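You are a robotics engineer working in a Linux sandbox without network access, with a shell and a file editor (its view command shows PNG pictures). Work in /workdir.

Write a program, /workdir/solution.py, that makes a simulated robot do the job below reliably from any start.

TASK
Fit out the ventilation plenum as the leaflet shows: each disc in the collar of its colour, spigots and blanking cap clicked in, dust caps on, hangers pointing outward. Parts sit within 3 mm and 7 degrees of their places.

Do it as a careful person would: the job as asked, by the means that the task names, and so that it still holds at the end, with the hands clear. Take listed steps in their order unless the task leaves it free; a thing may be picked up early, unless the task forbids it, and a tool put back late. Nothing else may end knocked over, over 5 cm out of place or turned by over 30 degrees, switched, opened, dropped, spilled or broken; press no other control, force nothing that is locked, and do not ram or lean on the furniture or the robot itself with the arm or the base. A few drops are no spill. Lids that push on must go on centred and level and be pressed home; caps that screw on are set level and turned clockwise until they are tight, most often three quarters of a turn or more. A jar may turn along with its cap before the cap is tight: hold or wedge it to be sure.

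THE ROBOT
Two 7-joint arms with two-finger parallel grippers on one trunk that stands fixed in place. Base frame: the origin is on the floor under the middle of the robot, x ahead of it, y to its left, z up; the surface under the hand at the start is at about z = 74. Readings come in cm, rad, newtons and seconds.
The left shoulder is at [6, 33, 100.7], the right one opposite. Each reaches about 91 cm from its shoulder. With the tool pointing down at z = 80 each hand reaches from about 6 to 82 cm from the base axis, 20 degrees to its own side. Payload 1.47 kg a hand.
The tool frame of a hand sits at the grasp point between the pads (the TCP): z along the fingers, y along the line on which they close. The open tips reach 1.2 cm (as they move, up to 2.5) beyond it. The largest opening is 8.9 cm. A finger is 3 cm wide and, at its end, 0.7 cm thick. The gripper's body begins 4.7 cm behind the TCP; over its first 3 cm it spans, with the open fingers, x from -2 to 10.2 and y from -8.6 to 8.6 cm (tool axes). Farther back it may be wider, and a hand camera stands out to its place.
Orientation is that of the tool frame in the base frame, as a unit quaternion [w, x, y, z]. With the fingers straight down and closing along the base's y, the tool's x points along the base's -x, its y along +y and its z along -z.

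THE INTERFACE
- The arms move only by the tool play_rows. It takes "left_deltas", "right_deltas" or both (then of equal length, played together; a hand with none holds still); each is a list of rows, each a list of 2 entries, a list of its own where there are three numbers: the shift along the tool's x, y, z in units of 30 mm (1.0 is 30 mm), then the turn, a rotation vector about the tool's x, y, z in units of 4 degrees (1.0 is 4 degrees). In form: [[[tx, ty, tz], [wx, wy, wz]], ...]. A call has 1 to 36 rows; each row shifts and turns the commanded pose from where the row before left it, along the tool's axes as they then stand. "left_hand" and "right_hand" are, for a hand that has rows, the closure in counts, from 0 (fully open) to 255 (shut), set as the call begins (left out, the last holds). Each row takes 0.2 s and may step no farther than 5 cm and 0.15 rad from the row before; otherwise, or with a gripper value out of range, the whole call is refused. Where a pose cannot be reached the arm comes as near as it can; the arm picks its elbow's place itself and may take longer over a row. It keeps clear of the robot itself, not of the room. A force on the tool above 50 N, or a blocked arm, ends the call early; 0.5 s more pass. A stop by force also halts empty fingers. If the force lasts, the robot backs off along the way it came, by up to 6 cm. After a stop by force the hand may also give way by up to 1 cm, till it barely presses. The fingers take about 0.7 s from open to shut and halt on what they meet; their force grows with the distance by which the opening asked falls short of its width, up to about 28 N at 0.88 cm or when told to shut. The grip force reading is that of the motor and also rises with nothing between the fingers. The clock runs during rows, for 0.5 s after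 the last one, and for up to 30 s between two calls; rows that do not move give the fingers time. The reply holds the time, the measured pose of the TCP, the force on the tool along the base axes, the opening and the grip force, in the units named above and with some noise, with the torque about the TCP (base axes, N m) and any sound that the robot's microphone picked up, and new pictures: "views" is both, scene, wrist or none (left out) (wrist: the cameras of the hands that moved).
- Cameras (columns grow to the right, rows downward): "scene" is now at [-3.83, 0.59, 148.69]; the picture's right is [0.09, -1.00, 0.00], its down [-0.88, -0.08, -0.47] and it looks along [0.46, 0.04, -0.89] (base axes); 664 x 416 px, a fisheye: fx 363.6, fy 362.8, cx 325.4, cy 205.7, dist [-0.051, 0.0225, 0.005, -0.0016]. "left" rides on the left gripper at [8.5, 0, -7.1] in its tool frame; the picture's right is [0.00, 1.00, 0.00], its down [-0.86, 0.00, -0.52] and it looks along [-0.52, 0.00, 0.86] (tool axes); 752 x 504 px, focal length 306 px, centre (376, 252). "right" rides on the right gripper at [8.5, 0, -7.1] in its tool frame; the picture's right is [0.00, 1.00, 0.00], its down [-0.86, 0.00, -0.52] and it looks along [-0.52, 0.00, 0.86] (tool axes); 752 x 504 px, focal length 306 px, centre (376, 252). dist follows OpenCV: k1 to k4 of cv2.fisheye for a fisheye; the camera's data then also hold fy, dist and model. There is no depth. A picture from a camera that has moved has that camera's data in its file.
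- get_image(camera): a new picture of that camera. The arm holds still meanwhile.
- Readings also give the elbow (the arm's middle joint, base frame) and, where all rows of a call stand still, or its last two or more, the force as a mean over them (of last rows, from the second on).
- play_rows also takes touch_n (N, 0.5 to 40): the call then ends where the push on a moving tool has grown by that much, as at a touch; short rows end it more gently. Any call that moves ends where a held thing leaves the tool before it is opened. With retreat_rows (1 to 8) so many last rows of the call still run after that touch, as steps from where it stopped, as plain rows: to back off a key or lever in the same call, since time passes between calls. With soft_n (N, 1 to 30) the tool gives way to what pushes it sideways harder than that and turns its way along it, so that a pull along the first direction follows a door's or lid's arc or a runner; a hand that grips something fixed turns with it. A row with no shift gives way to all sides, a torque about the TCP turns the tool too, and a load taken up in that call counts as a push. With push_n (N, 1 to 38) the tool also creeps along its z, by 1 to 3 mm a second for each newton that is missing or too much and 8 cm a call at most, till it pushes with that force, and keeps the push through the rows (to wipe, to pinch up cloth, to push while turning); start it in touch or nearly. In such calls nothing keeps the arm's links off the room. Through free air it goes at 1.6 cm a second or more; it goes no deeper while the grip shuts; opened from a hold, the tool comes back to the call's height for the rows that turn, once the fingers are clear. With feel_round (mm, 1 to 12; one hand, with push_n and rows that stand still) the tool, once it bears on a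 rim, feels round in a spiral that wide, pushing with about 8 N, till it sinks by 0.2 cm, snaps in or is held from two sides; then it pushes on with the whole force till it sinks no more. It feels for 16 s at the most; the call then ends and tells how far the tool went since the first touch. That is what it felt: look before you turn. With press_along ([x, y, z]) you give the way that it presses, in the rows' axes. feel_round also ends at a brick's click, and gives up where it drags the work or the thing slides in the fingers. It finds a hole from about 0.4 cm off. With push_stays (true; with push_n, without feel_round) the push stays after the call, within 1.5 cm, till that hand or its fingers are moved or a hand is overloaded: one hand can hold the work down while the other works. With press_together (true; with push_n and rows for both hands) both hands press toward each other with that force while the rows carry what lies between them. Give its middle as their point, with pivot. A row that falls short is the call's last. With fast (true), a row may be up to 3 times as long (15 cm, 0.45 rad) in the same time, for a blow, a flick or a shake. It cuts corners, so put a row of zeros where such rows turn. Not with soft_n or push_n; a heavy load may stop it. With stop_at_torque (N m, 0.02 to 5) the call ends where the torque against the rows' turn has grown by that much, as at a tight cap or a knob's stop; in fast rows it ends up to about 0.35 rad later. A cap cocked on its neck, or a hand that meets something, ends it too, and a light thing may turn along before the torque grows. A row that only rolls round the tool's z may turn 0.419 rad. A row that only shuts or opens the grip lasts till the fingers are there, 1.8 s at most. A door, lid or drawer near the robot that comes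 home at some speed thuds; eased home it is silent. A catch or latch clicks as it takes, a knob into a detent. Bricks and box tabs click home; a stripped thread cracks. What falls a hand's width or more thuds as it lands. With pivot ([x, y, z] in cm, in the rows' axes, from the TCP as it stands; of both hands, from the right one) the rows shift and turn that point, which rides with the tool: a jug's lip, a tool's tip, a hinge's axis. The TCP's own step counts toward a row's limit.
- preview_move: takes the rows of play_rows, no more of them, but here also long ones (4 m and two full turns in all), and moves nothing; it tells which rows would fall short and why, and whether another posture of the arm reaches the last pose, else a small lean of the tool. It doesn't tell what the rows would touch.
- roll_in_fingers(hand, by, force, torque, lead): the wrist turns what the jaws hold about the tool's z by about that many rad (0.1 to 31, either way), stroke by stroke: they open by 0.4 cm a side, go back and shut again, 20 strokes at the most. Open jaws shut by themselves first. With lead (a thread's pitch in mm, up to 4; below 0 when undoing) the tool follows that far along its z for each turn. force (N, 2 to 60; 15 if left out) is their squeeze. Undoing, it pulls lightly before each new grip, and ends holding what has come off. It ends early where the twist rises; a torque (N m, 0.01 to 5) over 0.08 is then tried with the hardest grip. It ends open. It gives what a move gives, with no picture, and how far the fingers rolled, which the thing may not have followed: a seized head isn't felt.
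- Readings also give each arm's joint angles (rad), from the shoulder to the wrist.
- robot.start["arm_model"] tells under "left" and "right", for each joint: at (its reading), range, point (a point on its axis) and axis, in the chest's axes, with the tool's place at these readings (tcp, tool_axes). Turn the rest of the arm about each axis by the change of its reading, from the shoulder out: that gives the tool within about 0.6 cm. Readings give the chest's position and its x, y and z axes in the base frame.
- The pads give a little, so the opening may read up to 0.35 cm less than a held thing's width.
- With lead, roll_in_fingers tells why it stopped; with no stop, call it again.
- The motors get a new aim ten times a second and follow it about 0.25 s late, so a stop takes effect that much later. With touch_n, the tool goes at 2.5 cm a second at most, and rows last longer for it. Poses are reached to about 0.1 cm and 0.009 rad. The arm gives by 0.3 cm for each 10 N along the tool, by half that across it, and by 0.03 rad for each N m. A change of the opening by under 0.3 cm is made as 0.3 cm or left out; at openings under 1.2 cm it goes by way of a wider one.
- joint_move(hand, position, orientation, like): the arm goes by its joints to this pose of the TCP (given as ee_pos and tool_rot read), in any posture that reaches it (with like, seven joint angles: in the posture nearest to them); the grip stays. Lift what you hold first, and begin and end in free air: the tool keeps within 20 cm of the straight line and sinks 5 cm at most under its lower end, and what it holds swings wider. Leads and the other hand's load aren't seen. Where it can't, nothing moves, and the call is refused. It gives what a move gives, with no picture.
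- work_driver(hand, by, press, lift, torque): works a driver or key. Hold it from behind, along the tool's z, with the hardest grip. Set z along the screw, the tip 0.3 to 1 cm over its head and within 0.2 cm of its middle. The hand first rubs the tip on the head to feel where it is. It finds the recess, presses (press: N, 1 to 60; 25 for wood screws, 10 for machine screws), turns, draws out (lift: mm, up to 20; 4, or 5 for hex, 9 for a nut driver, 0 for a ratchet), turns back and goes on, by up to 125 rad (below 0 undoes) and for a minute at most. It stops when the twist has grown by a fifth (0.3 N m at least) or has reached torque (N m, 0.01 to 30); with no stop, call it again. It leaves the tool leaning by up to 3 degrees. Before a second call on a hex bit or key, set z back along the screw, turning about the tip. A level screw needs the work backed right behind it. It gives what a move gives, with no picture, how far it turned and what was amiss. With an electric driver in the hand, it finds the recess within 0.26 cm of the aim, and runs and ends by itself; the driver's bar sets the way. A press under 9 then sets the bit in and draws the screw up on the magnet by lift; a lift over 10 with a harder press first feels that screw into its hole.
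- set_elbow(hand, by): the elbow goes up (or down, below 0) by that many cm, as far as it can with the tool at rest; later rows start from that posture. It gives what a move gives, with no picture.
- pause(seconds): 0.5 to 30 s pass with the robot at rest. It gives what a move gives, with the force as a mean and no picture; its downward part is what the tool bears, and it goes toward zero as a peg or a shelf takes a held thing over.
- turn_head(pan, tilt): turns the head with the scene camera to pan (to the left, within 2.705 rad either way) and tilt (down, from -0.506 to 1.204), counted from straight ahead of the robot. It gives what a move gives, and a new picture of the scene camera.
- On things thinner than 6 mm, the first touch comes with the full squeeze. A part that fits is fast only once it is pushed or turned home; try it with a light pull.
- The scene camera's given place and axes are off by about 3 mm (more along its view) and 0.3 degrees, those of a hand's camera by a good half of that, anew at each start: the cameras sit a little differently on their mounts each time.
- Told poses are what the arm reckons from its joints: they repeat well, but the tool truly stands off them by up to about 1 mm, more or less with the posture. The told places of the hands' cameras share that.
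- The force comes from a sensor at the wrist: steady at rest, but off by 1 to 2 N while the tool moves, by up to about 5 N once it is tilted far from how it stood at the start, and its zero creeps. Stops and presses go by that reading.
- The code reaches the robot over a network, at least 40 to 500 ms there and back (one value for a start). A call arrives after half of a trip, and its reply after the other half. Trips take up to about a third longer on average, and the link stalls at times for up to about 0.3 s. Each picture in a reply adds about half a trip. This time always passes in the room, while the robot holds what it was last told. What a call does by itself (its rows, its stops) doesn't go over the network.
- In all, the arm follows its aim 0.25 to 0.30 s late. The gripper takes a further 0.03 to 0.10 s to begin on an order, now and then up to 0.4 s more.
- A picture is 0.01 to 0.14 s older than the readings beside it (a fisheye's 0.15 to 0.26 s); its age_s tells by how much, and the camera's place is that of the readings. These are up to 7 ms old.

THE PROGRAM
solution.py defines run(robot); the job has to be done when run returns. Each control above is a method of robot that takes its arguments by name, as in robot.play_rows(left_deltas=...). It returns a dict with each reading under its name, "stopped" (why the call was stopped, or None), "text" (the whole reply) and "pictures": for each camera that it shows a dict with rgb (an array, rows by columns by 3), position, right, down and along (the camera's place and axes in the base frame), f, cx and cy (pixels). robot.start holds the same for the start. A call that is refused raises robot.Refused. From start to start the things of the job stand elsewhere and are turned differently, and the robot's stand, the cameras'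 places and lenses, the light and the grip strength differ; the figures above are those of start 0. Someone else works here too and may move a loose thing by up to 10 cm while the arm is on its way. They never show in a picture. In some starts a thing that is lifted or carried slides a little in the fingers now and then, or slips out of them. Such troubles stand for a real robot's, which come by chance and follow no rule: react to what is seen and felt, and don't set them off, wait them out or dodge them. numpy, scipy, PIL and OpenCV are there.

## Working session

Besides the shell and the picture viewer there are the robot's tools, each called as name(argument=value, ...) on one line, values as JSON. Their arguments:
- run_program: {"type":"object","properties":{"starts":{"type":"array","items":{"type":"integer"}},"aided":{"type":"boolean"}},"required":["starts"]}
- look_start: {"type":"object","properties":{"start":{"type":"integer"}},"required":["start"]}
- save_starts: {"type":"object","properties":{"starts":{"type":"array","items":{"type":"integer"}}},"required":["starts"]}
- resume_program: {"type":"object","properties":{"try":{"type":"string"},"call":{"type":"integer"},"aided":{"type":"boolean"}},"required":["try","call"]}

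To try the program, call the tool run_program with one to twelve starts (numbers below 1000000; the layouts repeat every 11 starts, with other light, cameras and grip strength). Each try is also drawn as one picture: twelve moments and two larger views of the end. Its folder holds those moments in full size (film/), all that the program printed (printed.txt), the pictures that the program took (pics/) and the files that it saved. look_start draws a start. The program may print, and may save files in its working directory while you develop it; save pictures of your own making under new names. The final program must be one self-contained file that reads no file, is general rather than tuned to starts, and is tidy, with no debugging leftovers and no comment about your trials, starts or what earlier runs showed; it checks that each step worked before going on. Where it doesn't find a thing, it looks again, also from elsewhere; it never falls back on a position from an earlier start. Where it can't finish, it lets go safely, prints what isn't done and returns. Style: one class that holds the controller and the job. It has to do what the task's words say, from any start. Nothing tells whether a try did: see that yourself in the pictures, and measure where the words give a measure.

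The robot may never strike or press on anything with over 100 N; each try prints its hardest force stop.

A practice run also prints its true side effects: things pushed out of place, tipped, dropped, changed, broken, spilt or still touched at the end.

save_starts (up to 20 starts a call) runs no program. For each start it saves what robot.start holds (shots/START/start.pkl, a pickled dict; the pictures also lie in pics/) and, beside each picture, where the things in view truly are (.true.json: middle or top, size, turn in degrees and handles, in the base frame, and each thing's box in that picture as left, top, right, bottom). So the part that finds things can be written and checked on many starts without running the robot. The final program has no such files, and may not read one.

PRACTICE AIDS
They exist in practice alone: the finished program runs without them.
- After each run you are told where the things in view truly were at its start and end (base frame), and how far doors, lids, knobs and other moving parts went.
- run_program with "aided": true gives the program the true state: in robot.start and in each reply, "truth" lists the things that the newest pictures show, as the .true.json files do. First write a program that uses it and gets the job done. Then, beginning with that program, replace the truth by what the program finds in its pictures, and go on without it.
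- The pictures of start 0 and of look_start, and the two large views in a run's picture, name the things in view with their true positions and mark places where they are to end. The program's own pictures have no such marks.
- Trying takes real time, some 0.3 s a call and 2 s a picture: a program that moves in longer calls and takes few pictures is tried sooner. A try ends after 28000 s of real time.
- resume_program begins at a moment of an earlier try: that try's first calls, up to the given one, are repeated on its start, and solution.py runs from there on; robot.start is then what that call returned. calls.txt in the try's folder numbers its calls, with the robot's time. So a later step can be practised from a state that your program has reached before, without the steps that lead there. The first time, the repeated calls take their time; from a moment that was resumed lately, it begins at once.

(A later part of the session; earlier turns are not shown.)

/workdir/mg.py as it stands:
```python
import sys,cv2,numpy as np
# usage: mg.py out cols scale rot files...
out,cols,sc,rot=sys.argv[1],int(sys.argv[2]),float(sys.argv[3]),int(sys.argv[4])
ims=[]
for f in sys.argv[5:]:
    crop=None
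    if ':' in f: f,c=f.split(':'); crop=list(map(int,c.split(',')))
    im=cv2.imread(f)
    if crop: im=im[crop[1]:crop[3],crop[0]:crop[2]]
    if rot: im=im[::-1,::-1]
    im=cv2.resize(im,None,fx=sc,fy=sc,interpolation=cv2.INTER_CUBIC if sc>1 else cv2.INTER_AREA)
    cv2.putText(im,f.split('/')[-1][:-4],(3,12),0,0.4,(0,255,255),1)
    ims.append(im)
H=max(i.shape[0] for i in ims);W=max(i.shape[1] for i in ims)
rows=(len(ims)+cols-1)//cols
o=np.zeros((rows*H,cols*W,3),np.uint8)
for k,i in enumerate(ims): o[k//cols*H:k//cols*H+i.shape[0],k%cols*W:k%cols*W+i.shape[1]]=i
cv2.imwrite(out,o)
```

View /workdir/v/chk_h.png

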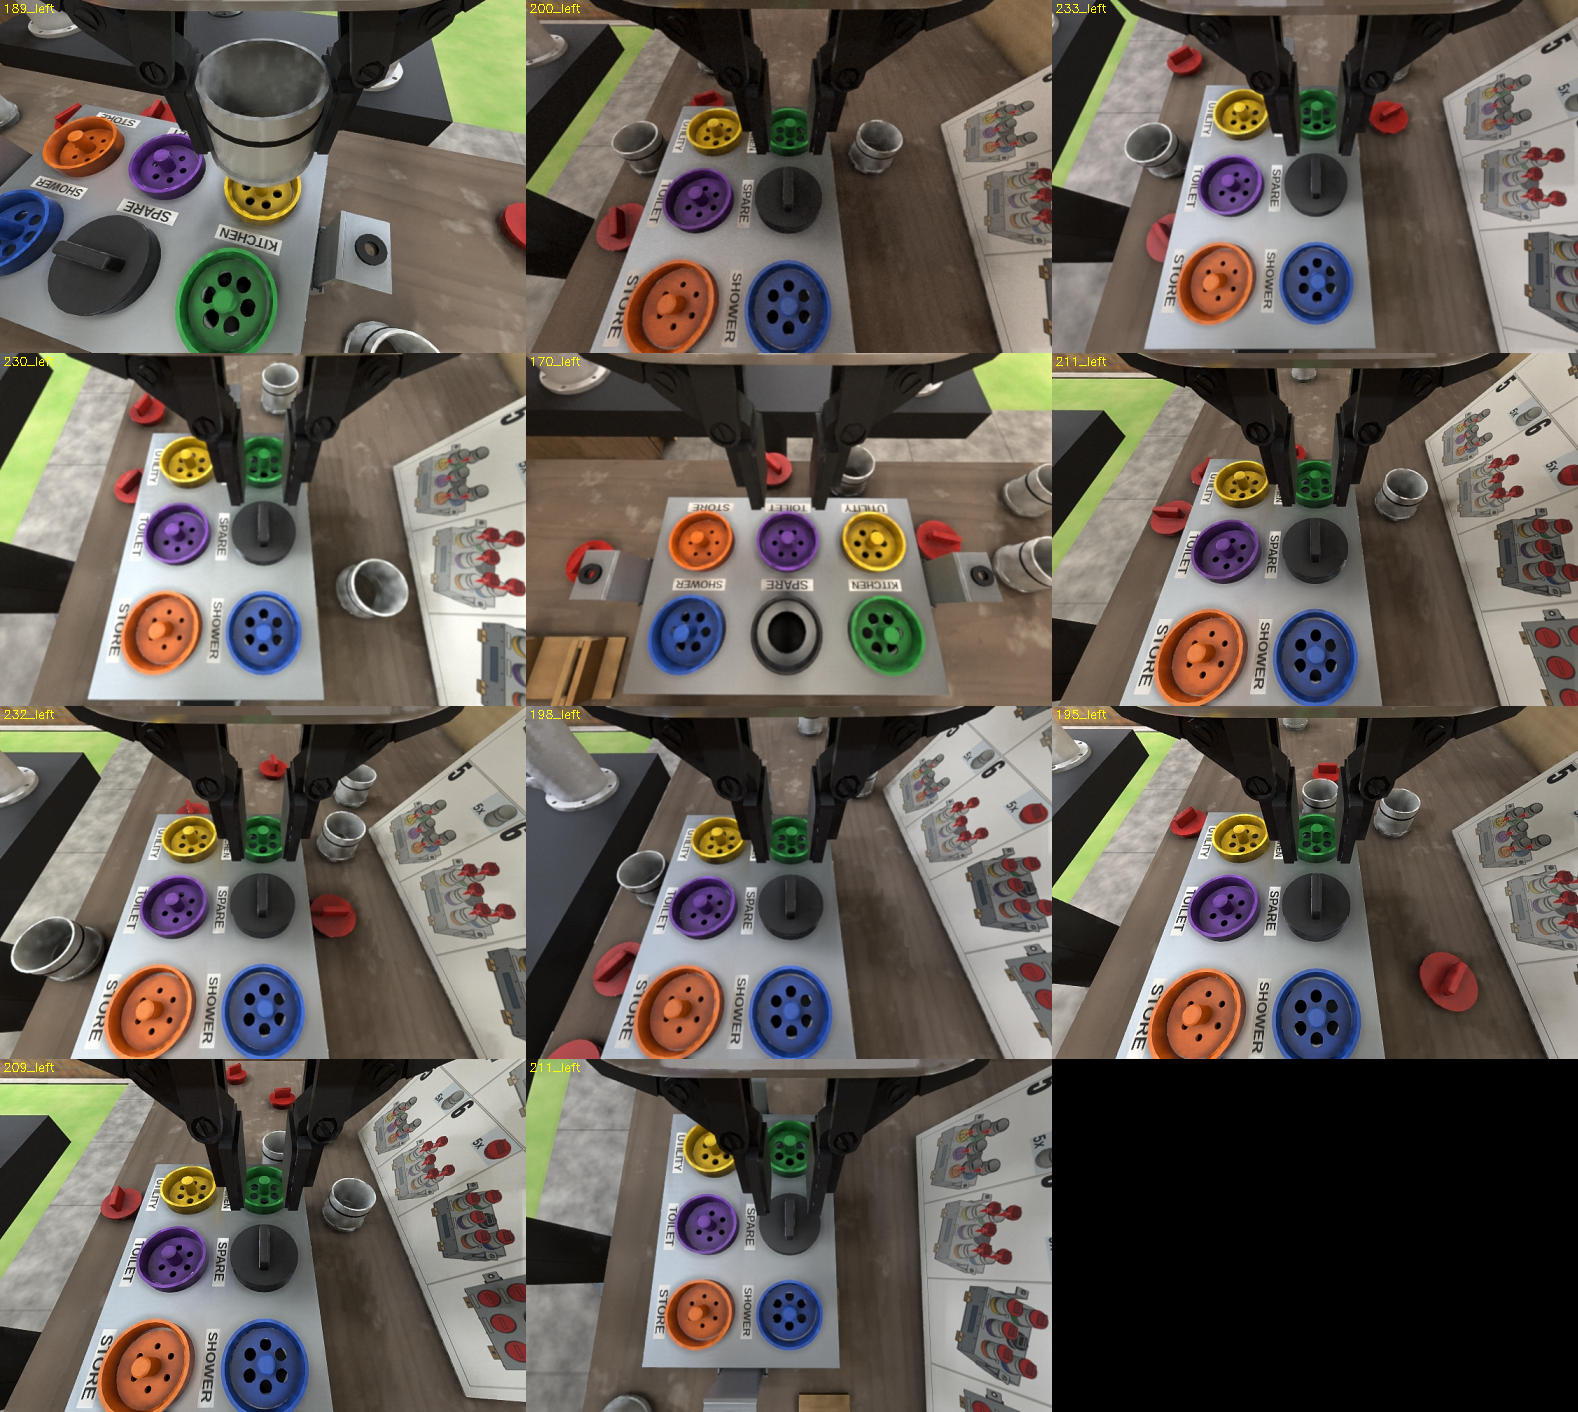

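```bash
cd /workdir; for s in $(seq 44 54); do echo "== $s"; cat runs/031_start$s/printed.txt; done; grep -n -i -v "play_rows$\|get_image$\|joint_move$" runs/031_start49/calls.txt runs/031_start54/calls.txt | head; cat mk.sh; cat dbg.py | head -150; ls src
```

```text
== 44
The plenum is fitted out.
== 45
The plenum is fitted out.
== 46
The plenum is fitted out.
== 47
hanger: there is no room for the fingers
disc: the fingers missed the part
The plenum is fitted out.
== 48
disc: the fingers missed the part
The plenum is fitted out.
== 49
disc: the fingers missed the part
The plenum is fitted out.
== 50
disc: the part left the fingers
disc: the fingers missed the part
The plenum is fitted out.
== 51
The plenum is fitted out.
== 52
The plenum is fitted out.
== 53
dust cap: the part left the fingers
The plenum is fitted out.
== 54
hanger: the part left the fingers
The plenum is fitted out.
#!/bin/bash
# mk.sh [final | resume-state-file]
cd /workdir
if [ "$1" = final ]; then cat src/*.py > solution.py; else cat src/*.py dbg.py > solution.py; [ -n "$1" ] && sed -i "s#^RESUME = None#RESUME = '$(realpath $1)'#" solution.py; fi
python3 -m py_compile solution.py && echo built


# ======== development only
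import pickle, time, os, traceback, resource
np.set_printoptions(precision=2, suppress=True, linewidth=200)
RESUME = None
STOP = 99999
STOP_AT = None
def yaw_of(T): return math.degrees(math.atan2(T[1, 0], T[0, 0]))
def fmt(T): return f"({T[0,3]:.2f},{T[1,3]:.2f},{T[2,3]:.2f} y{yaw_of(T):.0f} t{tilt_of(T):.1f})"
def brief(x):
    if isinstance(x, np.ndarray): return fmt(x) if x.shape == (4, 4) else str(np.round(x, 2)) if x.size < 8 else f'arr{x.shape}'
    if isinstance(x, Record):
        if hasattr(x, 'moves'): return f'drag({x.cost:.1f} {x.hand} {fmt(x.source.pose)} -> {fmt(x.moves[-1] @ x.source.pose)})'
        if hasattr(x, 'cost'): return f"plan({x.cost:.1f}" + (f" {x.hand} {x.source.part.colour} {x.source.part.name} {fmt(x.source.pose)} -> {fmt(x.goal)} {'seat' if x.target.seat else 'VIA'} w{x.grip.width} lean {180-tilt_of(x.source.pose@x.grasp):.0f})" if hasattr(x, 'hand') else ')')
        if hasattr(x, 'name'): return f"{x.colour} {x.name} {fmt(x.pose)}"
        return 'rec'
    if isinstance(x, (list, tuple)): return f'[{len(x)}]'
    if isinstance(x, float): return f'{x:.2f}'
    return str(x)[:60]
_fit = fit
LOG = open('log.txt', 'w', buffering=1)
def fit(views, body, T, slack, *a, **k):
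    Q, s = _fit(views, body, T, slack, *a, **k)
    if JOB.stack and JOB.stack[-1] not in ('take_stock', 'find_workplace'): JOB.log(f'fit {fmt(T)} -> {fmt(Q)} sup {s:.2f}')
    return Q, s
class Debug(PlenumJob):
    n, stack, truth = 0, [], None
    def log(self, s): LOG.write(f"{self.n:4d} {self.state['time_s']:6.1f} {' ' * len(self.stack)}{s}\n")
    def call(self, control, **arguments):
        opts = ' '.join(f'{k}={brief(v)}' for k, v in arguments.items() if k not in ('fast', 'press_along', 'orientation', 'like', 'hand', 'position'))
        try: r = super().call(control, **arguments)
        except self.robot.Refused as x:
            self.log(f'. {control} {opts} REFUSED {x}'); raise
        self.n += 1
        if self.n > STOP: raise KeyboardInterrupt
        extra = ' | '.join(l[:260] for l in r['text'].splitlines() if l.startswith(('heard', 'stopped', 'the ', 'row ')) or 'short' in l)
        if 'truth' in r and control == 'get_image': self.truth = r['truth']
        if control == 'get_image':
            pickle.dump(dict(n=self.n, hand=self.hand, tool=self.tool(), opening=self.reading('grip_width'), mounts=self.mounts, levels=self.bench_levels, truth=r.get('truth'), stack=list(self.stack),
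                             pic={k: v for k, v in r['pictures'][arguments['camera']].items() if k != 'rgb'}, plenum=self.plenum and self.plenum.pose,
                             held=self.held and (self.held.part.name, self.held.in_hand), things=[(getattr(t, 'name', None), t.pose) for t in self.things()]), META); META.flush()
        self.log(f". {control[:4]} {opts.replace('_deltas','')} > {self.hand[0]} {self.tool()[:3,3]} F{self.reading('contact_force')} w{self.reading('grip_width')}" + (f" q{np.round(self.reading('joint angles'),1)} e{np.round(self.reading('elbow'))}" if arguments.get('fast') else '') + f" {extra}")
        return r
    def true_of(self, name, T):
        body = list(KINDS[name].bodies.values())[0]; mid = body.middle if name != 'hanger' else np.array([1.5, 0, 4.25]); c = apply(T, mid)
        ts = [t for t in self.truth or [] if name in t['name']]
        if not ts: return ''
        t = min(ts, key=lambda t: np.linalg.norm(c - t['centre'])); per = {'hanger': 360, 'disc': 60, 'spigot': 15}.get(name, 180)
        return f"TRUE err {c - t['centre']} yaw {(yaw_of(T) - t['yaw'] + per / 2) % per - per / 2:.1f} tilt {tilt_of(T):.1f}/{t['tilt']}"
    def after(self, m, a, out):
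        if m == 'locate': self.log(self.true_of(a[0].name, a[0].pose))
        if m == 'measure_held': self.log(f'in_hand {self.held.in_hand[:3,3]} ' + self.true_of(self.held.part.name, a[0].tool @ self.held.in_hand))
        if m == 'sits': self.log(self.true_of(a[0].name, a[0].pose) + f' col {coloured(a[1], a[0], self.things()):.2f}')
        if m == 'take_stock': self.log(f'parts {len(self.parts)} ' + '; '.join(brief(p) for p in self.parts if lookup(a[1], cells_of(middle_of(p)))))
        if m == 'find_workplace': self.log('fixtures ' + ' '.join(fmt(f.pose) for f in self.fixtures))
        if m in ('find_workplace', 'insert', 'set_down', 'look_around'):
            def strip(p): return p and Record(name=p.name, colour=p.colour, pose=p.pose)
            pickle.dump(dict(n=self.n, arms=self.arms, mounts=self.mounts, hand=self.hand, bench=np.packbits(self.bench), levels=self.bench_levels, fixtures=self.fixtures, parts=[strip(p) for p in self.parts],
                             seats=[Record(**{**vars(s), 'part': strip(s.part)}) for s in self.seats]), open(f'state_{self.n}.pkl', 'wb'))
    def do_step(self, name):
        if name == STOP_AT: raise KeyboardInterrupt
        return super().do_step(name)
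    def find_workplace(self):
        if not RESUME: return super().find_workplace()
        D = pickle.load(open(RESUME, 'rb'))
        def dress(p): return p and new_part(p.name, p.colour, p.pose)
        self.n, self.arms, self.mounts, self.hand, self.bench_levels, self.fixtures = (D[k] for k in ('n', 'arms', 'mounts', 'hand', 'levels', 'fixtures'))
        self.bench = np.unpackbits(D['bench']).reshape(MAP_SIZE) > 0; self.fixtures = [Record(body=b, pose=f.pose) for b, f in zip((PLENUM, LEAFLET_ROOM, RACK), self.fixtures)]; self.plenum = self.fixtures[0]; self.parts = [dress(p) for p in D['parts']]; self.seats = D['seats']
        for s in self.seats: s.part = dress(s.part)
        self.doubt = D.get('doubt')
def wrap(m):
    f = getattr(Debug, m)
    def g(self, *a, **k):
        if m == 'measure_held': self.log('prior ' + self.true_of(self.held.part.name, a[0].tool @ self.held.in_hand).replace('TRUE', 'SLIDE'))
        self.log(f"{m}({', '.join(map(brief, a))})"); self.stack.append(m); t0 = time.process_time()
        try: out = f(self, *a, **k)
        except Exception as x:
            self.stack.pop(); self.log(f'!! {m}: {x!r}'); raise
        self.stack.pop(); dt = time.process_time() - t0
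        if out is not None and not isinstance(out, list) or dt > 3: self.log(f'= {m}: {brief(out)} cpu {dt:.1f}')
        self.after(m, a, out)
        return out
    setattr(Debug, m, g)
for m in '''park find_workplace take_stock look_around views_of_bench righting way_out detour plan locate pick measure_held let_go set_down line_up enter press_home insert sits do_step
 drag recover inspect review reseat free_hand'''.split():
    if hasattr(Debug, m): wrap(m)
def run(robot):
    global JOB, META
    META = open('meta.pkl', 'wb'); JOB = Debug(robot)
    try: JOB.run()
    except KeyboardInterrupt: print('stopped')
    except Exception: print(traceback.format_exc()[-1500:])
    print('t', JOB.state['time_s'], 'calls', JOB.n, 'cpu', round(time.process_time()), 'MB', resource.getrusage(0).ru_maxrss // 1024)
00_head.py
10_shapes.py
20_vision.py
30_maps.py
40_arm.py
50_job.py
```

```bash
cd /workdir; sed -n 1,24p solution.py; sed -n 186,388p solution.py; sed -n 1250,1362p solution.py
```

```text
"""Fit out the ventilation plenum in the leaflet's order: hangers, discs, blanking cap, spigots, dust caps.

Parts are found by colour and measured by fitting their outlines to the hand cameras' pictures.
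Grasps are planned against a height map of the bench and the arms' kinematics.
Lengths are in cm, forces in N and angles in degrees; joint angles and rotation vectors are in rad.
"""
import itertools
import math
import re
from functools import lru_cache
from types import SimpleNamespace as Record

import cv2
import numpy as np

cv2.setNumThreads(1)


# ---------------------------------------------------------------- poses (4 x 4 matrices)

UP = np.array([0.0, 0.0, 1.0])


def pose(position=(0, 0, 0), turn=(0, 0, 0)):
CAMERA, CAMERA_SLANT = np.array([8.5, 0.0, -7.1]), 31.1
DOWN = spin("y", 180)


def tip_reach(opening):
    """How far the fingertips stand beyond the TCP; the fingers swing on links."""
    return math.sqrt(5.5 ** 2 - (opening / 2 - 0.9) ** 2) - 2.99


@lru_cache(maxsize=32)
def fingers(narrow, wide):
    """The room that the fingers and the palm take while the opening goes from wide to narrow."""
    tip, solids = tip_reach(narrow), [block((-2.1, 2.1), (-5.1, 5.1), (-7.5, -4.7), 1.0)]
    for side in (-1, 1):
        for half, inner, outer, back, front in ((1.5, 0, 0.75, 0.9, 0), (1.6, 0, 1.3, 4.0, 0.9),
                                                (1.3, -0.6, 2.4, 5.2, 3.9), (1.0, -0.6, 3.5, 6.4, 5.0),
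                                                (1.0, -0.6, 4.2, 9.5, 6.2)):
            solids.append(block((-half, half), (side * (narrow / 2 + inner), side * (wide / 2 + outer)),
                                (tip - back, tip - front), 0.75))
    return shape(*solids)


HOUSING = shape(block((-3.6, 3.6), (-5.2, 5.2), (-15, -7), 1.2), block((-5.4, -3), (-2, 2), (-13, -7.8), 1.2),
                block((6.8, 10.3), (-1.6, 1.6), (-9, -5.4), 0.8), block((3, 7), (-0.7, 0.7), (-11.5, -8), 1.2),
                tube(6, 0, (-32, -15), sides=16, spacing=2.5))


@lru_cache(maxsize=32)
def hand_points(narrow, wide):
    bodies = (fingers(narrow, wide), HOUSING)
    return np.concatenate([body.edges[:, 0] for body in bodies] + [body.corners for body in bodies])


# ---------------------------------------------------------------- the things of the job

BENCH_HEIGHT = 74.0
LID, COLLAR_TOP = 7.5, 8.9
COLLARS = [(0.345 + 4.14 * row, 8.48 * column) for row in (1, -1) for column in (1, 0, -1)]
PLENUM = shape(block((-9.18, 9.18), (-13.45, 13.45), (0, LID), 0.5),
               *[tube(3.03, 2.64, (LID, COLLAR_TOP), centre) for centre in COLLARS],
               *[tube(2.8, 1.72, (LID - 0.1, LID), centre) for centre in COLLARS],
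               *[block((-2.4, 2.4), (side * 13.4, side * 14.6), (2.65, 6.65)) for side in (-1, 1)],
               *[block((end * 9.1, end * 10.8), (side * 6.7, side * 10.7), (0, 1.2), 2)
                 for end in (-1, 1) for side in (-1, 1)])
RACK = shape(block((-3, 3), (-7.5, 7.5), (0, 0.6)),
             *[block((-2.93, 2.93), (y - 1, y + 1), (0.6, 3.1)) for y in (-3, 4.5)])
LEAFLET, LEAFLET_LEAN, LEAFLET_TOP = shape(block((0, 0.05), (-21, 21), (0.5, 30.2), 1.0)), 30, 27
LEAFLET_ROOM = shape(*[block((height / 2 - 0.3, 17), (-21.5, 21.5), (0, height + 2.25), 50)
                       for height in np.arange(0, LEAFLET_TOP, 2.25)])

HOLE_RADII = {"orange": 0.225, "purple": 0.29, "yellow": 0.355, "blue": 0.42, "green": 0.48}
DISCS = {colour: shape(tube(2.5, 0, (0, 0.4)), tube(0.6, 0, (0.4, 2.2), sides=16, spacing=0.7),
                       markings=[ring(radius, 8, hole) for face in (0.01, 0.39) for hole in circle(1.36, 6, face)])
         for colour, radius in HOLE_RADII.items()}
DISC = DISCS["yellow"]
BLANKING_CAP = shape(tube(2.45, 2.2, (0, 1.0)), tube(3.0, 0, (1.0, 1.4)),
                     block((-1.75, 1.75), (-0.37, 0.37), (1.4, 3.2), 0.5))
SPIGOT = shape(tube(2.45, 2.3, (0, 1.0)), tube(3.05, 2.3, (1.0, 1.4)), tube(2.8, 2.56, (1.4, 5.4)),
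               markings=[ring(2.8, 48, height * UP) for height in (4.0, 4.3)])
DUST_CAP = shape(tube(2.4, 2.25, (0, 1.2)), tube(2.9, 0, (1.2, 1.5)),
                 block((-1.72, 1.72), (-0.37, 0.37), (1.5, 3.3), 0.5))
HANGER = shape(block((0, 0.3), (-2, 2), (0.12, 8.2)), block((0.1, 2.95), (-2, 2), (7.95, 8.2)),
               tube(0.82, 0, (8.2, 8.5), (1.75, 0), sides=16),
               markings=[marking(grid([0], np.linspace(-1.8, 1.8, 10), [8.2]), (0, 1, 0))])


def rests(body, tilts, period, step, centre=None, height=0.0):
    """Poses in which a shape may lie on the bench: each tilt at headings up to its period."""
    centre = body.middle if centre is None else centre
    return [lifted(resting(body, spin("z", heading) @ spin("y", tilt), centre), height)
            for tilt in tilts for heading in range(0, period, step)]


def tumbles(body, lying, rolls):
    """Poses in which a shape may end after a fall: at all tilts, that of lying over included, and some rolls."""
    return [resting(body, spin("z", heading) @ spin("y", tilt) @ spin("z", roll), body.middle)
            for tilt in {0, 180, *np.arange(lying % 12, 180, 12)} for roll in rolls
            for heading in np.linspace(0, 360, 1 + round(29 * math.sin(math.radians(tilt))), endpoint=False)]


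def grasp(point, lean, bite, width):
    """The tool's pose, leaning about its closing line, with its fingertips bite cm past a point."""
    return pose(point) @ spin("y", lean) @ DOWN @ pose((0, 0, bite - tip_reach(width)))


def grip(width, play, period, choices):
    """Ways to hold a part: for each choice of grasp and cost, a row of the tool poses that its symmetry makes alike."""
    tools = [[spin("z", heading) @ tool for heading in range(0, 360, period)] for tool, _ in choices]
    return Record(width=width, opening=round(width + play, 1), tools=np.array(tools),
                  costs=np.array([cost for _, cost in choices]))


def top_grip(width, floor, bite, period, headings=(0,)):
    """Grasps from above on a knob, rib or tube, best with the fingertips just clear of the plate under it."""
    choices = []
    for lean, heading, spare in itertools.product(range(-30, 31, 10), headings, (0.25, 0.9)):
        height = floor + spare + 1.5 * abs(math.sin(math.radians(lean))) + bite * math.cos(math.radians(lean))
        choices.append((spin("z", heading) @ grasp((0, 0, height), lean, bite, width),
                        (lean / 18) ** 2 + 4 * (spare - 0.25)))
    return grip(width, 1.3, period, choices)


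def rim_grip(width, height, period):
    """Grasps from all sides across a round part's rim."""
    return grip(width, 1.4, period, [(spin("z", heading) @ grasp((0, 0, height), lean, bite, width), 2.2 - bite)
                                     for heading in range(0, period, 15) for lean in range(0, 360, 10)
                                     for bite in (0.5, 1.2)])


def cross_grip(width, middles, closing, bite):
    """Grasps from all sides with the closing line along the part's x or z."""
    turn = spin("z", 90) if closing == "x" else spin("x", 90)
    return grip(width, 1.8, 360, [(pose(middle) @ turn @ grasp((0, 0, 0), lean, bite, width) @ spin("z", flip), 3.0)
                                  for middle in middles for lean in range(0, 360, 15) for flip in (0, 180)])


def hanger_grip(points, leans, bites, blind_cost):
    """Grasps across a hanger's width; the camera is best placed where it sees the back of the plate, and its foot."""
    return grip(4.0, 1.4, 360, [(grasp(point, -lean, bite, 4.0) @ spin("z", 180 * blind),
                                 ((lean - 32) / 30) ** 2 + blind * blind_cost + (max(bites) - bite))
                                for point in points for lean in leans for bite in bites for blind in (0, 1)])


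def straddle(opening):
    """Ways to set one fingertip on a lying hanger's plate and one on its flange, so as to drag it."""
    choices = []
    for slope, lean, aside in itertools.product((12, 19, 27, 35), (-16, -8, 0, 8, 16), (-0.8, 0, 0.8)):
        on_flange = pose((opening * math.sin(math.radians(slope)), aside, 8.45)) @ spin("y", slope - 90)
        tips = on_flange @ pose((-opening / 2, 0, 1.5 * abs(math.sin(math.radians(lean))))) @ spin("x", lean) @ DOWN
        choices += [(tips @ spin("z", flip) @ pose(-tip_reach(opening) * UP),
                     ((slope - 23) / 12) ** 2 + (lean / 10) ** 2 + abs(aside)) for flip in (90, -90)]
    return grip(opening, 0, 360, choices)


def fingertips(body, T):
    """Ways to set the shut fingertips on top of a part at a pose, so as to drag it."""
    middle = apply(T, body.middle)
    probes = middle + grid(span(0.7, 0.7), span(0.7, 0.7), np.arange(0, 4, 0.2))
    top = probes[hidden(body, T, probes, middle + 999 * UP, 0), 2].max(initial=middle[2])
    spot = inverse(T) @ pose((*middle[:2], top))
    return grip(0, 0, 360, [(spot @ spin("z", heading) @ grasp((0, 0, 0), lean, 0, 0), 3 + (lean / 20) ** 2)
                            for heading in range(0, 360, 20) for lean in range(-40, 41, 10)])


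# How each kind of thing is found:
#   bodies: its shape in each colour; probe: the height at which that colour shows;
#   rests: how it may lie, the usual way first; spread: how far from its colour these are centred;
#   tumbles: how it may lie after a fall.
# How it is fitted:
#   grips: the first is for fitting it, the others only for moving it about; lays: how it is put down;
#   seat: its height on the plenum; entry: how deep it goes in; inside: how far above its seat it is past the rim;
#   push: the force that takes it home; clicks: whether that is heard;
#   tries: how often it is offered up before it is put down and taken anew; a miss may turn a hanger in the fingers.
CLICK_FORCE = 36
HANGER_BEND = (0.6, 0, 7.35)
STRADDLE = straddle(4.0)
RELEASES = np.array([spin("z", heading) @ spin("y", lean) @ spin("x", slope) @ DOWN
                     for heading, lean, slope in grid(np.arange(0, 360, 20), span(70, 7), span(54, 27))
                     if math.hypot(lean, slope) < 71])
RACK_KIND = Record(bodies={"wood": RACK}, probe=1.0, spread=-1, rests=rests(RACK, [0], 360, 6))
KINDS = {
    "hanger": Record(
        bodies={"grey": HANGER}, probe=2.0, spread=0.9,
        rests=rests(HANGER, [71.3, 82, 93], 360, 8, HANGER_BEND) + rests(HANGER, [65], 360, 8, HANGER_BEND, 0.3),
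        tumbles=tumbles(HANGER, 90, [0, 90, 180, 270]),
        grips=[hanger_grip([HANGER_BEND], range(12, 53, 5), (0.6, 0.9, 1.2), 4),
               hanger_grip([HANGER_BEND, *grid([0.3, 2.2], [0], [8.1]), *grid([0.1], [0], [6, 4.5, 3])],
                           range(-180, 180, 15), (0.5, 0.9), 1.5),
               cross_grip(0.2, [(0.1, 0, 5.2)], "x", 0.3)],
        lays=rests(HANGER, [71.3], 360, 30), seat=2.95, entry=3.7, inside=0.9, push=5, clicks=False, tries=1),
    "disc": Record(
        bodies=DISCS, probe=0.4, spread=-1, rests=rests(DISC, [0], 60, 10), tumbles=tumbles(DISC, 136.5, [0, 20, 40]),
        grips=[top_grip(1.2, 0.4, 0.7, 60, range(0, 60, 15)), rim_grip(5.0, 0.2, 60)],
        lays=rests(DISC, [0], 1, 1), seat=LID, entry=1.4, inside=0.9, push=6, clicks=False, tries=3),
    "blanking cap": Record(
        bodies={"black": BLANKING_CAP}, probe=1.4, spread=-1, rests=rests(BLANKING_CAP, [0], 180, 10),
        tumbles=tumbles(BLANKING_CAP, 146, [0, 45, 90, 135]),
        grips=[top_grip(0.8, 1.4, 0.7, 180), rim_grip(6.0, 1.2, 180)],
        lays=rests(BLANKING_CAP, [0], 180, 30),
        seat=LID + 0.4, entry=1.0, inside=0.5, push=CLICK_FORCE, clicks=True, tries=3),
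    "spigot": Record(
        bodies={"grey": SPIGOT}, probe=2.5, spread=-1, rests=rests(SPIGOT, [0], 1, 1), tumbles=tumbles(SPIGOT, 94, [0]),
        grips=[top_grip(5.6, 1.4, 1.6, 15), rim_grip(5.6, 3.4, 15), cross_grip(5.4, [(0, 0, 2.7)], "z", 0.3)],
        lays=rests(SPIGOT, [0], 1, 1), seat=LID + 0.4, entry=1.0, inside=0.5, push=CLICK_FORCE, clicks=True, tries=3),
    "dust cap": Record(
        bodies={"red": DUST_CAP}, probe=1.5, spread=-1, rests=rests(DUST_CAP, [0], 180, 10),
        tumbles=tumbles(DUST_CAP, 144, [0, 45, 90, 135]),
        grips=[top_grip(0.8, 1.5, 0.7, 180), rim_grip(5.8, 1.35, 180)],
        lays=rests(DUST_CAP, [0], 180, 30), seat=LID + 4.6, entry=1.2, inside=1.0, push=22, clicks=False, tries=3),
}


# ---------------------------------------------------------------- pictures

# Hues as log(R / B) and log(G / sqrt(R B)), counted from the hue of the bench top.
HUES = {"bench": (0, 0), "grey": (-0.21, 0), "wood": (0.27, 0.05), "red": (0.75, -0.42), "orange": (0.95, 0.03),
        "yellow": (0.9, 0.42), "green": (-0.28, 0.5), "blue": (-0.9, -0.1), "purple": (-0.47, -0.48)}
CHANNELS = np.array([[1 / 3, 1 / 3, 1 / 3], [1, 0, -1], [-0.5, 1, -0.5]], np.float32)
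SUBLEVELS = 64
SIGHTED, CERTAIN = 0.42, 0.52  # shares of a thing's outline that show
TUMBLED = 30  # the tilt from which a part no longer counts as merely propped up


    # ------------------------------------------------------------ planning

    def reach_costs(self, hand, tools):
        """How awkward each tool pose is for a hand; infinite where it is out of reach or near the parked arm."""
        points = apply(tools, [(0, 0, 0), (5, 0, -7), (0, 0, -14), WRIST])
        costs = strain(self.arms[hand], tools)
        for wrist in self.shortfalls[hand]:
            costs += 4 * (np.linalg.norm(points[:, -1] - wrist, axis=1) < 14)
        points[..., 1] *= -SIDES[hand]
        across, offsets = points[:, 0, 1], points[:, :, None] - PARKED_ARM
        apart = np.hypot(offsets[..., 0].clip(min=0), offsets[..., 1]).min((1, 2))
        crossing = (across - 10).clip(min=0) / 12 + (25 - apart).clip(min=0) / 8
        return costs + np.where((across < 30) & (apart > 17), crossing, np.inf)

    def site(self, T, part=None, seat=None, things=None):
        """A pose for a part, with height maps of what stands around it; walls may stand beyond the bench."""
        ground = np.where(grown(self.bench, 4), self.plenum.pose[2, 3], 200).astype(np.float32)
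        ground[:, :self.bench.any(0).argmax()] = BENCH_HEIGHT
        heights = height_map(things or self.besides(part), ground, T)
        return Record(pose=T, part=part, seat=seat, maps=[widened(heights, margin) for margin, _ in MARGINS], costs={})

    def efforts(self, site, hand, grip):
        """The cost of each of a grip's tool poses at a site; infinite where the hand has no room or no reach."""
        tools = (site.pose @ grip.tools).reshape(-1, 4, 4)
        if id(grip) not in site.costs:
            costs, points = np.where(tools[:, 2, 2] < -0.2, 0, np.inf), hand_points(grip.width, grip.opening)
            for heights, (_, cost) in zip(site.maps, MARGINS):
                left = np.isfinite(costs)
                costs[left] += np.where(headroom(heights, tools[left], points) < 0.12, cost, 0)
            for tool in self.tried:
                costs += 3 * (np.linalg.norm(tools - tool, axis=(1, 2)) < 1.5)
            site.costs[id(grip)] = costs
        if (hand, id(grip)) not in site.costs:
            costs = site.costs[id(grip)] + np.where(forearm_room(self.arms[hand], site.maps[-1], tools) < 0, 12, 0)
            for height in (0, 8):
                left = np.isfinite(costs)
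                if left.any():
                    costs[left] += self.reach_costs(hand, lifted(tools[left], height)) / 2
            site.costs[hand, id(grip)] = costs.reshape(grip.tools.shape[:2])
        return site.costs[hand, id(grip)]

    def route(self, source, target, grips, hands=SIDES):
        """The easiest hand and grasp for taking a part from one site to another."""
        best = Record(cost=np.inf)
        for hand, grip in itertools.product(hands, grips):
            turning = np.linalg.norm((source.pose @ grip.tools - self.tool(hand))[..., :3, :3], axis=(2, 3))
            taking = self.efforts(source, hand, grip) + 0.3 * turning
            if np.isinf(taking).all():
                continue
            leaving = self.efforts(target, hand, grip)
            costs = taking.min(1) + leaving.min(1) + grip.costs + 0.4 * (hand != self.hand)
            choice = costs.argmin()
            if costs[choice] < best.cost:
                taken, left = (grip.tools[choice, each[choice].argmin()] for each in (taking, leaving))
                best = Record(cost=costs[choice], hand=hand, grip=grip, grasp=taken, source=source, target=target,
                              goal=target.pose @ left @ inverse(taken))
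        return best

    def room_at(self, points, things):
        """How far each point lies from the nearest of some things and from the bench's edge."""
        free = self.bench & (height_map(things, np.float32(0)) == 0)
        return CELL * lookup(cv2.distanceTransform(free.astype(np.uint8), cv2.DIST_L2, 3), cells_of(points))

    def free_spots(self):
        """Places with room for a part, the handiest for both hands first."""
        spots = grid(np.arange(28, 70), np.arange(-45, 46), [self.plenum.pose[2, 3]])
        room = self.room_at(spots, self.things())
        merit = 3 * room.clip(max=9) - np.hypot(spots[:, 0] - 44, spots[:, 1] / 1.5)
        spots = spots[room > 5.5][np.argsort(-merit[room > 5.5])]
        while len(spots):
            yield spots[0]
            spots = spots[np.linalg.norm(spots - spots[0], axis=1) > 6]

    def detour(self, source, targets):
        """The easiest way to set a part down on the bench so that a hand can take it on to one of the targets."""
        kind, best = source.part.kind, Record(cost=np.inf)
        maps = self.site(np.eye(4), source.part).maps
        for tried, spot in enumerate(self.free_spots()):
            if tried >= (3 if best.cost < np.inf else 10):
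                break
            for rest in kind.lays:
                stop = Record(pose=pose(spot) @ rest, seat=None, maps=maps, costs={})
                onward = min(self.route(stop, target, kind.grips[:1]).cost for target in targets)
                if onward < best.cost:
                    plan = self.route(source, stop, kind.grips)
                    plan.cost += onward
                    best = easiest([best, plan])
        return best

    def righting(self, source):
        """The easiest way to take a part that has tumbled and let it go, low over the bench, more nearly upright."""
        part, best = source.part, Record(cost=np.inf)
        maps = [heights + 1.2 for heights in source.maps]
        for spot, hand, grip in itertools.product(list(self.free_spots())[:8], SIDES, part.kind.grips[1:]):
            taking, tools = self.efforts(source, hand, grip) + grip.costs[:, None], pose(spot) @ RELEASES
            if np.isinf(taking).all():
                continue
            tools[:, 2, 3] += 0.2 - headroom(maps[-1], tools, hand_points(grip.width, grip.opening))
            leaving = self.reach_costs(hand, tools) + self.reach_costs(hand, lifted(tools, 8))
            tools, leaving = tools[np.isfinite(leaving)], leaving[np.isfinite(leaving)] / 2
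            for choice in np.flatnonzero(np.isfinite(taking).any(1)):
                held = grip.tools[choice, taking[choice].argmin()]
                goals = tools @ inverse(held)
                goals[:, 2, 3] -= headroom(source.maps[0], goals, part.body.corners[::2]).clip(max=0)
                falls = apply(goals, [part.body.middle])[:, 0, 2] - spot[2]
                costs = 6 + taking[choice].min() + leaving + (askew(part.kind, goals) / 20) ** 2 + (falls / 2) ** 2
                if costs.min(initial=np.inf) < best.cost:
                    goal = goals[costs.argmin()]
                    best = Record(cost=costs.min(), hand=hand, grip=grip, grasp=held, source=source, goal=goal,
                                  target=Record(pose=goal, seat=None, maps=maps, costs={}))
        return best

    def way_out(self, source):
```

```bash
cd /workdir; for s in 47 48 49 50; do echo "== $s"; ls runs/031_start$s/pics/*.png | sed 's#.*/##; s/.png//; s/_left/l/; s/_right/r/' | tr '\n' ' '; echo; done; grep -l "missed" runs/0[23]*/printed.txt | wc -l; ls -d runs/0[23]* | wc -l; grep -l "missed" runs/0[23]*/log.txt | tr '\n' ' '
```

```text
== 47
000l 000r 000_scene 005l 007l 009l 015r 017r 019r 022r 025r 028r 032l 035l 038l 044r 047r 050r 052r 055r 064r 067r 069r 072r 080r 082r 085r 088r 094r 101r 103r 114r 120r 126r 130l 136l 142l 144l 152l 154l 157l 159l 165l 171l 173l 179l 185l 189r 194r 201r 203r 209r 215r 218l 224l 230l 232l 238l 244l 246l 252l 258l 263r 268r 274r 276r 282r 288r 290r 296r 302r 304r 309r 316r 319l 324l 331l 333l 338l 344l 347r 353r 359r 362l 368l 374l 
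== 48
000l 000r 000_scene 005l 007l 010l 015r 017r 020r 023r 026r 029r 033l 036l 039l 043r 051r 059r 064l 071l 078l 080l 087l 094l 096l 102l 110l 112l 118l 125l 127l 135l 137l 140l 142l 148l 155l 157l 163l 170l 172l 178l 184l 186l 192l 199l 201l 207l 213l 215l 221l 227l 231r 236r 243r 246l 251l 259l 261l 267l 273l 276r 282r 288r 290r 296r 302r 304r 310r 316r 319l 325l 331l 
== 49
000l 000r 000_scene 006l 008l 011l 016r 018r 020r 023r 026r 029r 032l 036l 039l 044r 059l 065l 073l 078r 089r 095r 104r 108l 114l 120l 123l 131l 133l 135l 138l 143l 151l 154l 159l 166l 169r 175r 181r 184r 189r 196r 199l 205l 211l 213l 219l 225l 228l 233l 241l 245r 251r 257r 259r 264r 271r 274l 280l 286l 289r 295r 301r 304l 310l 316l 318l 323l 331l 334r 339r 345r 350l 360l 366l 372l 
== 50
000l 000r 000_scene 006l 009l 011l 016r 019r 021r 024r 027r 030r 034l 037l 040l 045r 054r 057r 059r 062r 074r 080r 087r 091l 101l 107l 114l 116l 122l 129l 131l 137l 144l 146l 152l 158l 160l 168l 170l 173l 175l 181l 187l 190r 198r 200r 202r 205r 210r 217r 220l 225l 232l 234l 240l 246l 248l 254l 260l 262l 268l 274l 277r 283r 290r 292r 298r 304r 306r 311r 319r 323l 328l 335l 337l 342l 349l 352r 357r 365r 368l 373l 380l 
13
54
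runs/020_start13/log.txt runs/026_start33/log.txt runs/026_start34/log.txt runs/026_start35/log.txt runs/027_start36/log.txt runs/027_start43/log.txt runs/030_start41/log.txt runs/030_start43/log.txt 
```

```bash
cd /workdir; R=runs/031_start; python3 mg.py v/miss.png 4 0.53 1 ${R}47/pics/{144,152,154,159}_left.png ${R}48/pics/{127,135,137,142}_left.png ${R}49/pics/{123,131,133,138}_left.png ${R}50/pics/{160,168,170,175}_left.png ${R}50/pics/{190,198,200,205}_right.png; for f in runs/020_start13 runs/026_start33 runs/026_start34 runs/026_start35 runs/027_start36 runs/027_start43; do echo == $f; grep -B11 -m1 "missed" $f/log.txt | cut -c1-220; done
```

```text
== runs/020_start13
 172  434.0    . play left=[9] > l [ 31.19  38.11 111.12] F[0.5, -0.5, 0.5] w2.51 q[-0.1 -0.7 -0.1  2.2 -0.   1.6 -0.1] e[-10.  32. 126.] 
 173  436.7   . play right=[9] right_hand=182 > r [ 55.84 -41.56  87.2 ] F[0.0, 0.2, 0.0] w2.57 q[-0.2  0.2 -0.   2.   0.   0.9 -0.2] e[ 18. -35. 128.] 
 173  436.7   locate(green disc (55.83,-41.57,74.06 y0 t0.0))
 174  436.7    . get_ camera=right > r [ 55.84 -41.56  87.2 ] F[0.0, 0.2, 0.0] w2.57 
 174  436.7    fit (55.93,-41.47,74.06 y0 t0.0) -> (55.91,-41.49,74.00 y-0 t0.4) sup 0.81
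 174  436.7    fit (55.91,-41.48,74.08 y-0 t0.0) -> (55.95,-41.49,74.07 y-0 t0.0) sup 0.81
 174  436.7   TRUE err [0.15 0.01 0.07] yaw -0.0 tilt 0.0/0
 175  438.8   . play right=[3] > r [ 55.88 -41.5   82.15] F[0.2, 0.1, 0.1] w2.57 q[-0.2  0.3 -0.   2.1  0.   0.7 -0.2] e[ 20. -35. 127.] 
 176  441.8   . play right=[11] touch_n=6 > r [ 55.98 -41.52  77.23] F[0.1, -0.2, 0.0] w2.57 
 177  443.3   . play right=[1] right_hand=254 > r [ 55.98 -41.52  77.25] F[0.1, -0.1, -0.1] w0.0 
 178  444.5   . play right=[1] right_hand=182 > r [ 55.98 -41.52  77.25] F[0.2, 0.0, 0.0] w2.48 
 178  444.5  !! pick: RuntimeError('the fingers missed the part')
== runs/026_start33
 251  534.5  pick(plan(0.6 left red dust cap (47.85,60.87,74.00 y151 t0.0) -> (38.78,14.07,86.07 y90 t0.0) seat w0.8 lean 0))
 252  538.7   . play left=[8] left_hand=194 > l [47.98 60.74 88.42] F[0.1, -0.7, -0.4] w2.08 q[-0.5  0.2 -0.1  2.   0.   0.9 -1.1] e[ 16.  38. 128.] 
 252  538.7   locate(red dust cap (47.85,60.87,74.00 y151 t0.0))
 253  538.7    . get_ camera=left > l [47.98 60.74 88.42] F[0.1, -0.7, -0.4] w2.08 
 253  538.7    fit (47.85,60.77,74.00 y151 t0.0) -> (47.84,60.86,73.88 y149 t1.8) sup 0.75
 253  538.7    fit (47.79,60.87,73.97 y149 t0.0) -> (47.84,60.85,73.95 y148 t0.0) sup 0.75
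 253  538.7   TRUE err [0.04 0.05 0.  ] yaw 0.3 tilt 0.0/0
 254  541.6   . play left=[3] > l [47.72 60.92 83.1 ] F[-0.3, -0.4, -0.4] w2.08 q[-0.5  0.3 -0.1  2.1  0.1  0.8 -1.2] e[ 18.  40. 127.] 
 255  544.8   . play left=[11] touch_n=6 > l [47.82 60.89 78.19] F[-0.1, -0.3, -0.1] w2.08 
 256  546.4   . play left=[1] left_hand=254 > l [47.81 60.86 78.16] F[0.0, -0.3, 0.0] w0.0 
 257  547.7   . play left=[1] left_hand=194 > l [47.81 60.87 78.16] F[-0.2, -0.4, 0.0] w2.08 
 257  547.7  !! pick: RuntimeError('the fingers missed the part')
== runs/026_start34
  47   98.7  pick(plan(3.5 right grey hanger (60.45,-29.63,74.09 y169 t71.3) -> (43.00,-18.38,74.06 y-90 t71.3) VIA w4.0 lean 11))
  48  116.2   . play right=[9] right_hand=99 > r [ 55.08 -28.64  87.2 ] F[-0.3, -0.2, 0.1] w5.4 q[-0.3  0.1  0.4  2.3 -0.2  0.6  0.4] e[ 14. -33. 129.] 
  48  116.2   locate(grey hanger (60.45,-29.63,74.09 y169 t71.3))
  49  116.2    . get_ camera=right > r [ 55.08 -28.64  87.2 ] F[-0.3, -0.2, 0.1] w5.4 
  49  116.2    fit (60.35,-29.53,74.09 y169 t71.3) -> (60.41,-29.52,73.93 y171 t69.8) sup 0.78
  49  116.2    fit (60.41,-29.52,74.06 y170 t71.3) -> (60.46,-29.54,74.08 y169 t71.3) sup 0.78
  49  116.2   TRUE err [ 0.23 -0.11 -0.18] yaw 0.5 tilt 71.3/71
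  50  118.0   . play right=[3] > r [ 55.9  -28.64  82.28] F[0.1, -0.3, 0.5] w5.4 q[-0.2  0.2  0.3  2.3 -0.3  0.5  0.5] e[ 18. -34. 128.] 
  51  121.0   . play right=[12] touch_n=6 > r [ 55.95 -28.71  77.26] F[0.0, 0.0, 0.2] w5.4 
  52  122.4   . play right=[1] right_hand=254 > r [ 55.97 -28.71  77.29] F[0.1, 0.1, 0.2] w0.0 
  53  123.7   . play right=[1] right_hand=99 > r [ 55.97 -28.71  77.29] F[0.1, 0.2, 0.2] w5.4 
  53  123.7  !! pick: RuntimeError('the fingers missed the part')
== runs/026_start35
 204  481.9  pick(plan(0.3 left grey spigot (50.99,39.54,74.04 y-3 t0.0) -> (61.99,7.46,81.93 y45 t0.0) seat w5.6 lean 0))
 205  485.6   . play left=[8] left_hand=57 > l [50.91 39.65 87.93] F[-0.2, 0.0, 0.2] w6.87 q[-0.4  0.1  0.2  2.2 -0.   0.8 -1.5] e[ 13.  35. 130.] 
 205  485.6   locate(grey spigot (50.99,39.54,74.04 y-3 t0.0))
 206  485.6    . get_ camera=left > l [50.91 39.65 87.93] F[-0.2, 0.0, 0.2] w6.87 
 206  485.6    fit (50.99,39.54,74.04 y-3 t0.0) -> (51.02,39.55,74.02 y-4 t0.7) sup 0.70
 206  485.6    fit (51.01,39.58,74.03 y-4 t0.0) -> (51.01,39.59,74.03 y-3 t0.0) sup 0.69
 206  485.6   TRUE err [-0.09 -0.01  0.03] yaw 3.7 tilt 0.0/0
 207  487.6   . play left=[3] > l [51.07 39.52 82.91] F[-0.3, -0.1, 0.4] w6.94 q[-0.4  0.2  0.2  2.3 -0.1  0.7 -1.5] e[ 16.  36. 129.] 
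 208  490.8   . play left=[12] touch_n=6 > l [51.02 39.65 77.84] F[-0.1, 0.1, 0.1] w6.94 
 209  492.5   . play left=[1] left_hand=254 > l [51.   39.66 77.85] F[-0.3, 0.1, 0.1] w0.0 
 210  494.1   . play left=[1] left_hand=57 > l [51.   39.66 77.85] F[-0.2, 0.1, 0.1] w6.94 
 210  494.1  !! pick: RuntimeError('the fingers missed the part')
== runs/027_start36
 278  554.6    . play right=[9] > r [ 30.89 -37.9  111.  ] F[-0.5, 0.3, -0.1] w2.09 q[-0.2 -0.7  0.   2.3  0.   1.6 -0.2] e[-10. -30. 126.] 
 279  557.2   . play left=[9] left_hand=194 > l [47.25 23.77 88.22] F[0.1, 0.4, 0.6] w2.09 q[-0.7 -0.1  0.9  2.3  0.1  0.8  1.4] e[ 10.  31. 130.] 
 279  557.2   locate(red dust cap (47.19,23.87,73.98 y69 t0.0))
 280  557.2    . get_ camera=left > l [47.25 23.77 88.22] F[0.1, 0.4, 0.6] w2.09 
 280  557.2    fit (47.19,23.87,73.98 y69 t0.0) -> (47.26,23.83,73.84 y70 t1.8) sup 0.79
 280  557.2    fit (47.32,23.90,73.92 y70 t0.0) -> (47.23,23.83,73.90 y70 t0.0) sup 0.79
 280  557.2   TRUE err [ 0.03  0.03 -0.05] yaw -1.3 tilt 0.0/0
 281  559.0   . play left=[3] > l [47.21 23.88 83.09] F[0.0, 0.1, 0.0] w2.09 q[-0.7  0.1  0.9  2.4 -0.1  0.7  1.5] e[ 14.  34. 130.] 
 282  562.1   . play left=[12] touch_n=6 > l [47.22 23.96 78.21] F[-0.2, 0.4, 0.1] w2.09 
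 283  563.3   . play left=[1] left_hand=254 > l [47.21 23.96 78.22] F[0.0, 0.4, -0.1] w0.0 
 284  564.5   . play left=[1] left_hand=194 > l [47.21 23.96 78.22] F[0.1, 0.4, 0.1] w2.09 
 284  564.5  !! pick: RuntimeError('the fingers missed the part')
== runs/027_start43
  71  135.8   park()
  72  150.6    . play left=[8] > l [ 31.14  38.21 111.03] F[-0.1, 0.3, 0.2] w8.88 q[-0.7 -0.8  0.3  2.2  0.2  1.7 -0.5] e[ -6.  21. 125.] 
  73  153.2   . play left=[9] left_hand=99 > l [56.39 19.44 88.13] F[-0.2, -0.1, 0.2] w5.4 q[-0.6  0.4  0.9  2.  -0.4  0.9  0.6] e[ 20.  37. 127.] 
  73  153.2   locate(grey hanger (48.37,19.52,73.75 y-156 t87.8))
  74  153.2    . get_ camera=left > l [56.39 19.44 88.13] F[-0.2, -0.1, 0.2] w5.4 
  74  153.2    fit (48.37,19.52,73.75 y-156 t87.8) -> (48.38,19.50,73.75 y-163 t87.9) sup 0.63
  74  153.2   TRUE err [-0.33 -0.07 -0.09] yaw -163.7 tilt 87.9/90
  75  155.1   . play left=[3] > l [56.66 19.52 83.14] F[0.1, 0.2, 0.1] w5.4 q[-0.5  0.5  0.8  2.  -0.5  0.8  0.6] e[ 23.  38. 125.] 
  76  158.4   . play left=[12] touch_n=6 > l [56.62 19.67 78.24] F[-0.1, 0.3, 0.1] w5.4 
  77  159.8   . play left=[1] left_hand=254 > l [56.63 19.66 78.25] F[0.1, 0.1, 0.2] w0.0 
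  78  161.2   . play left=[1] left_hand=99 > l [56.63 19.66 78.25] F[-0.1, 0.4, 0.1] w5.4 
  78  161.2  !! pick: RuntimeError('the fingers missed the part')
```

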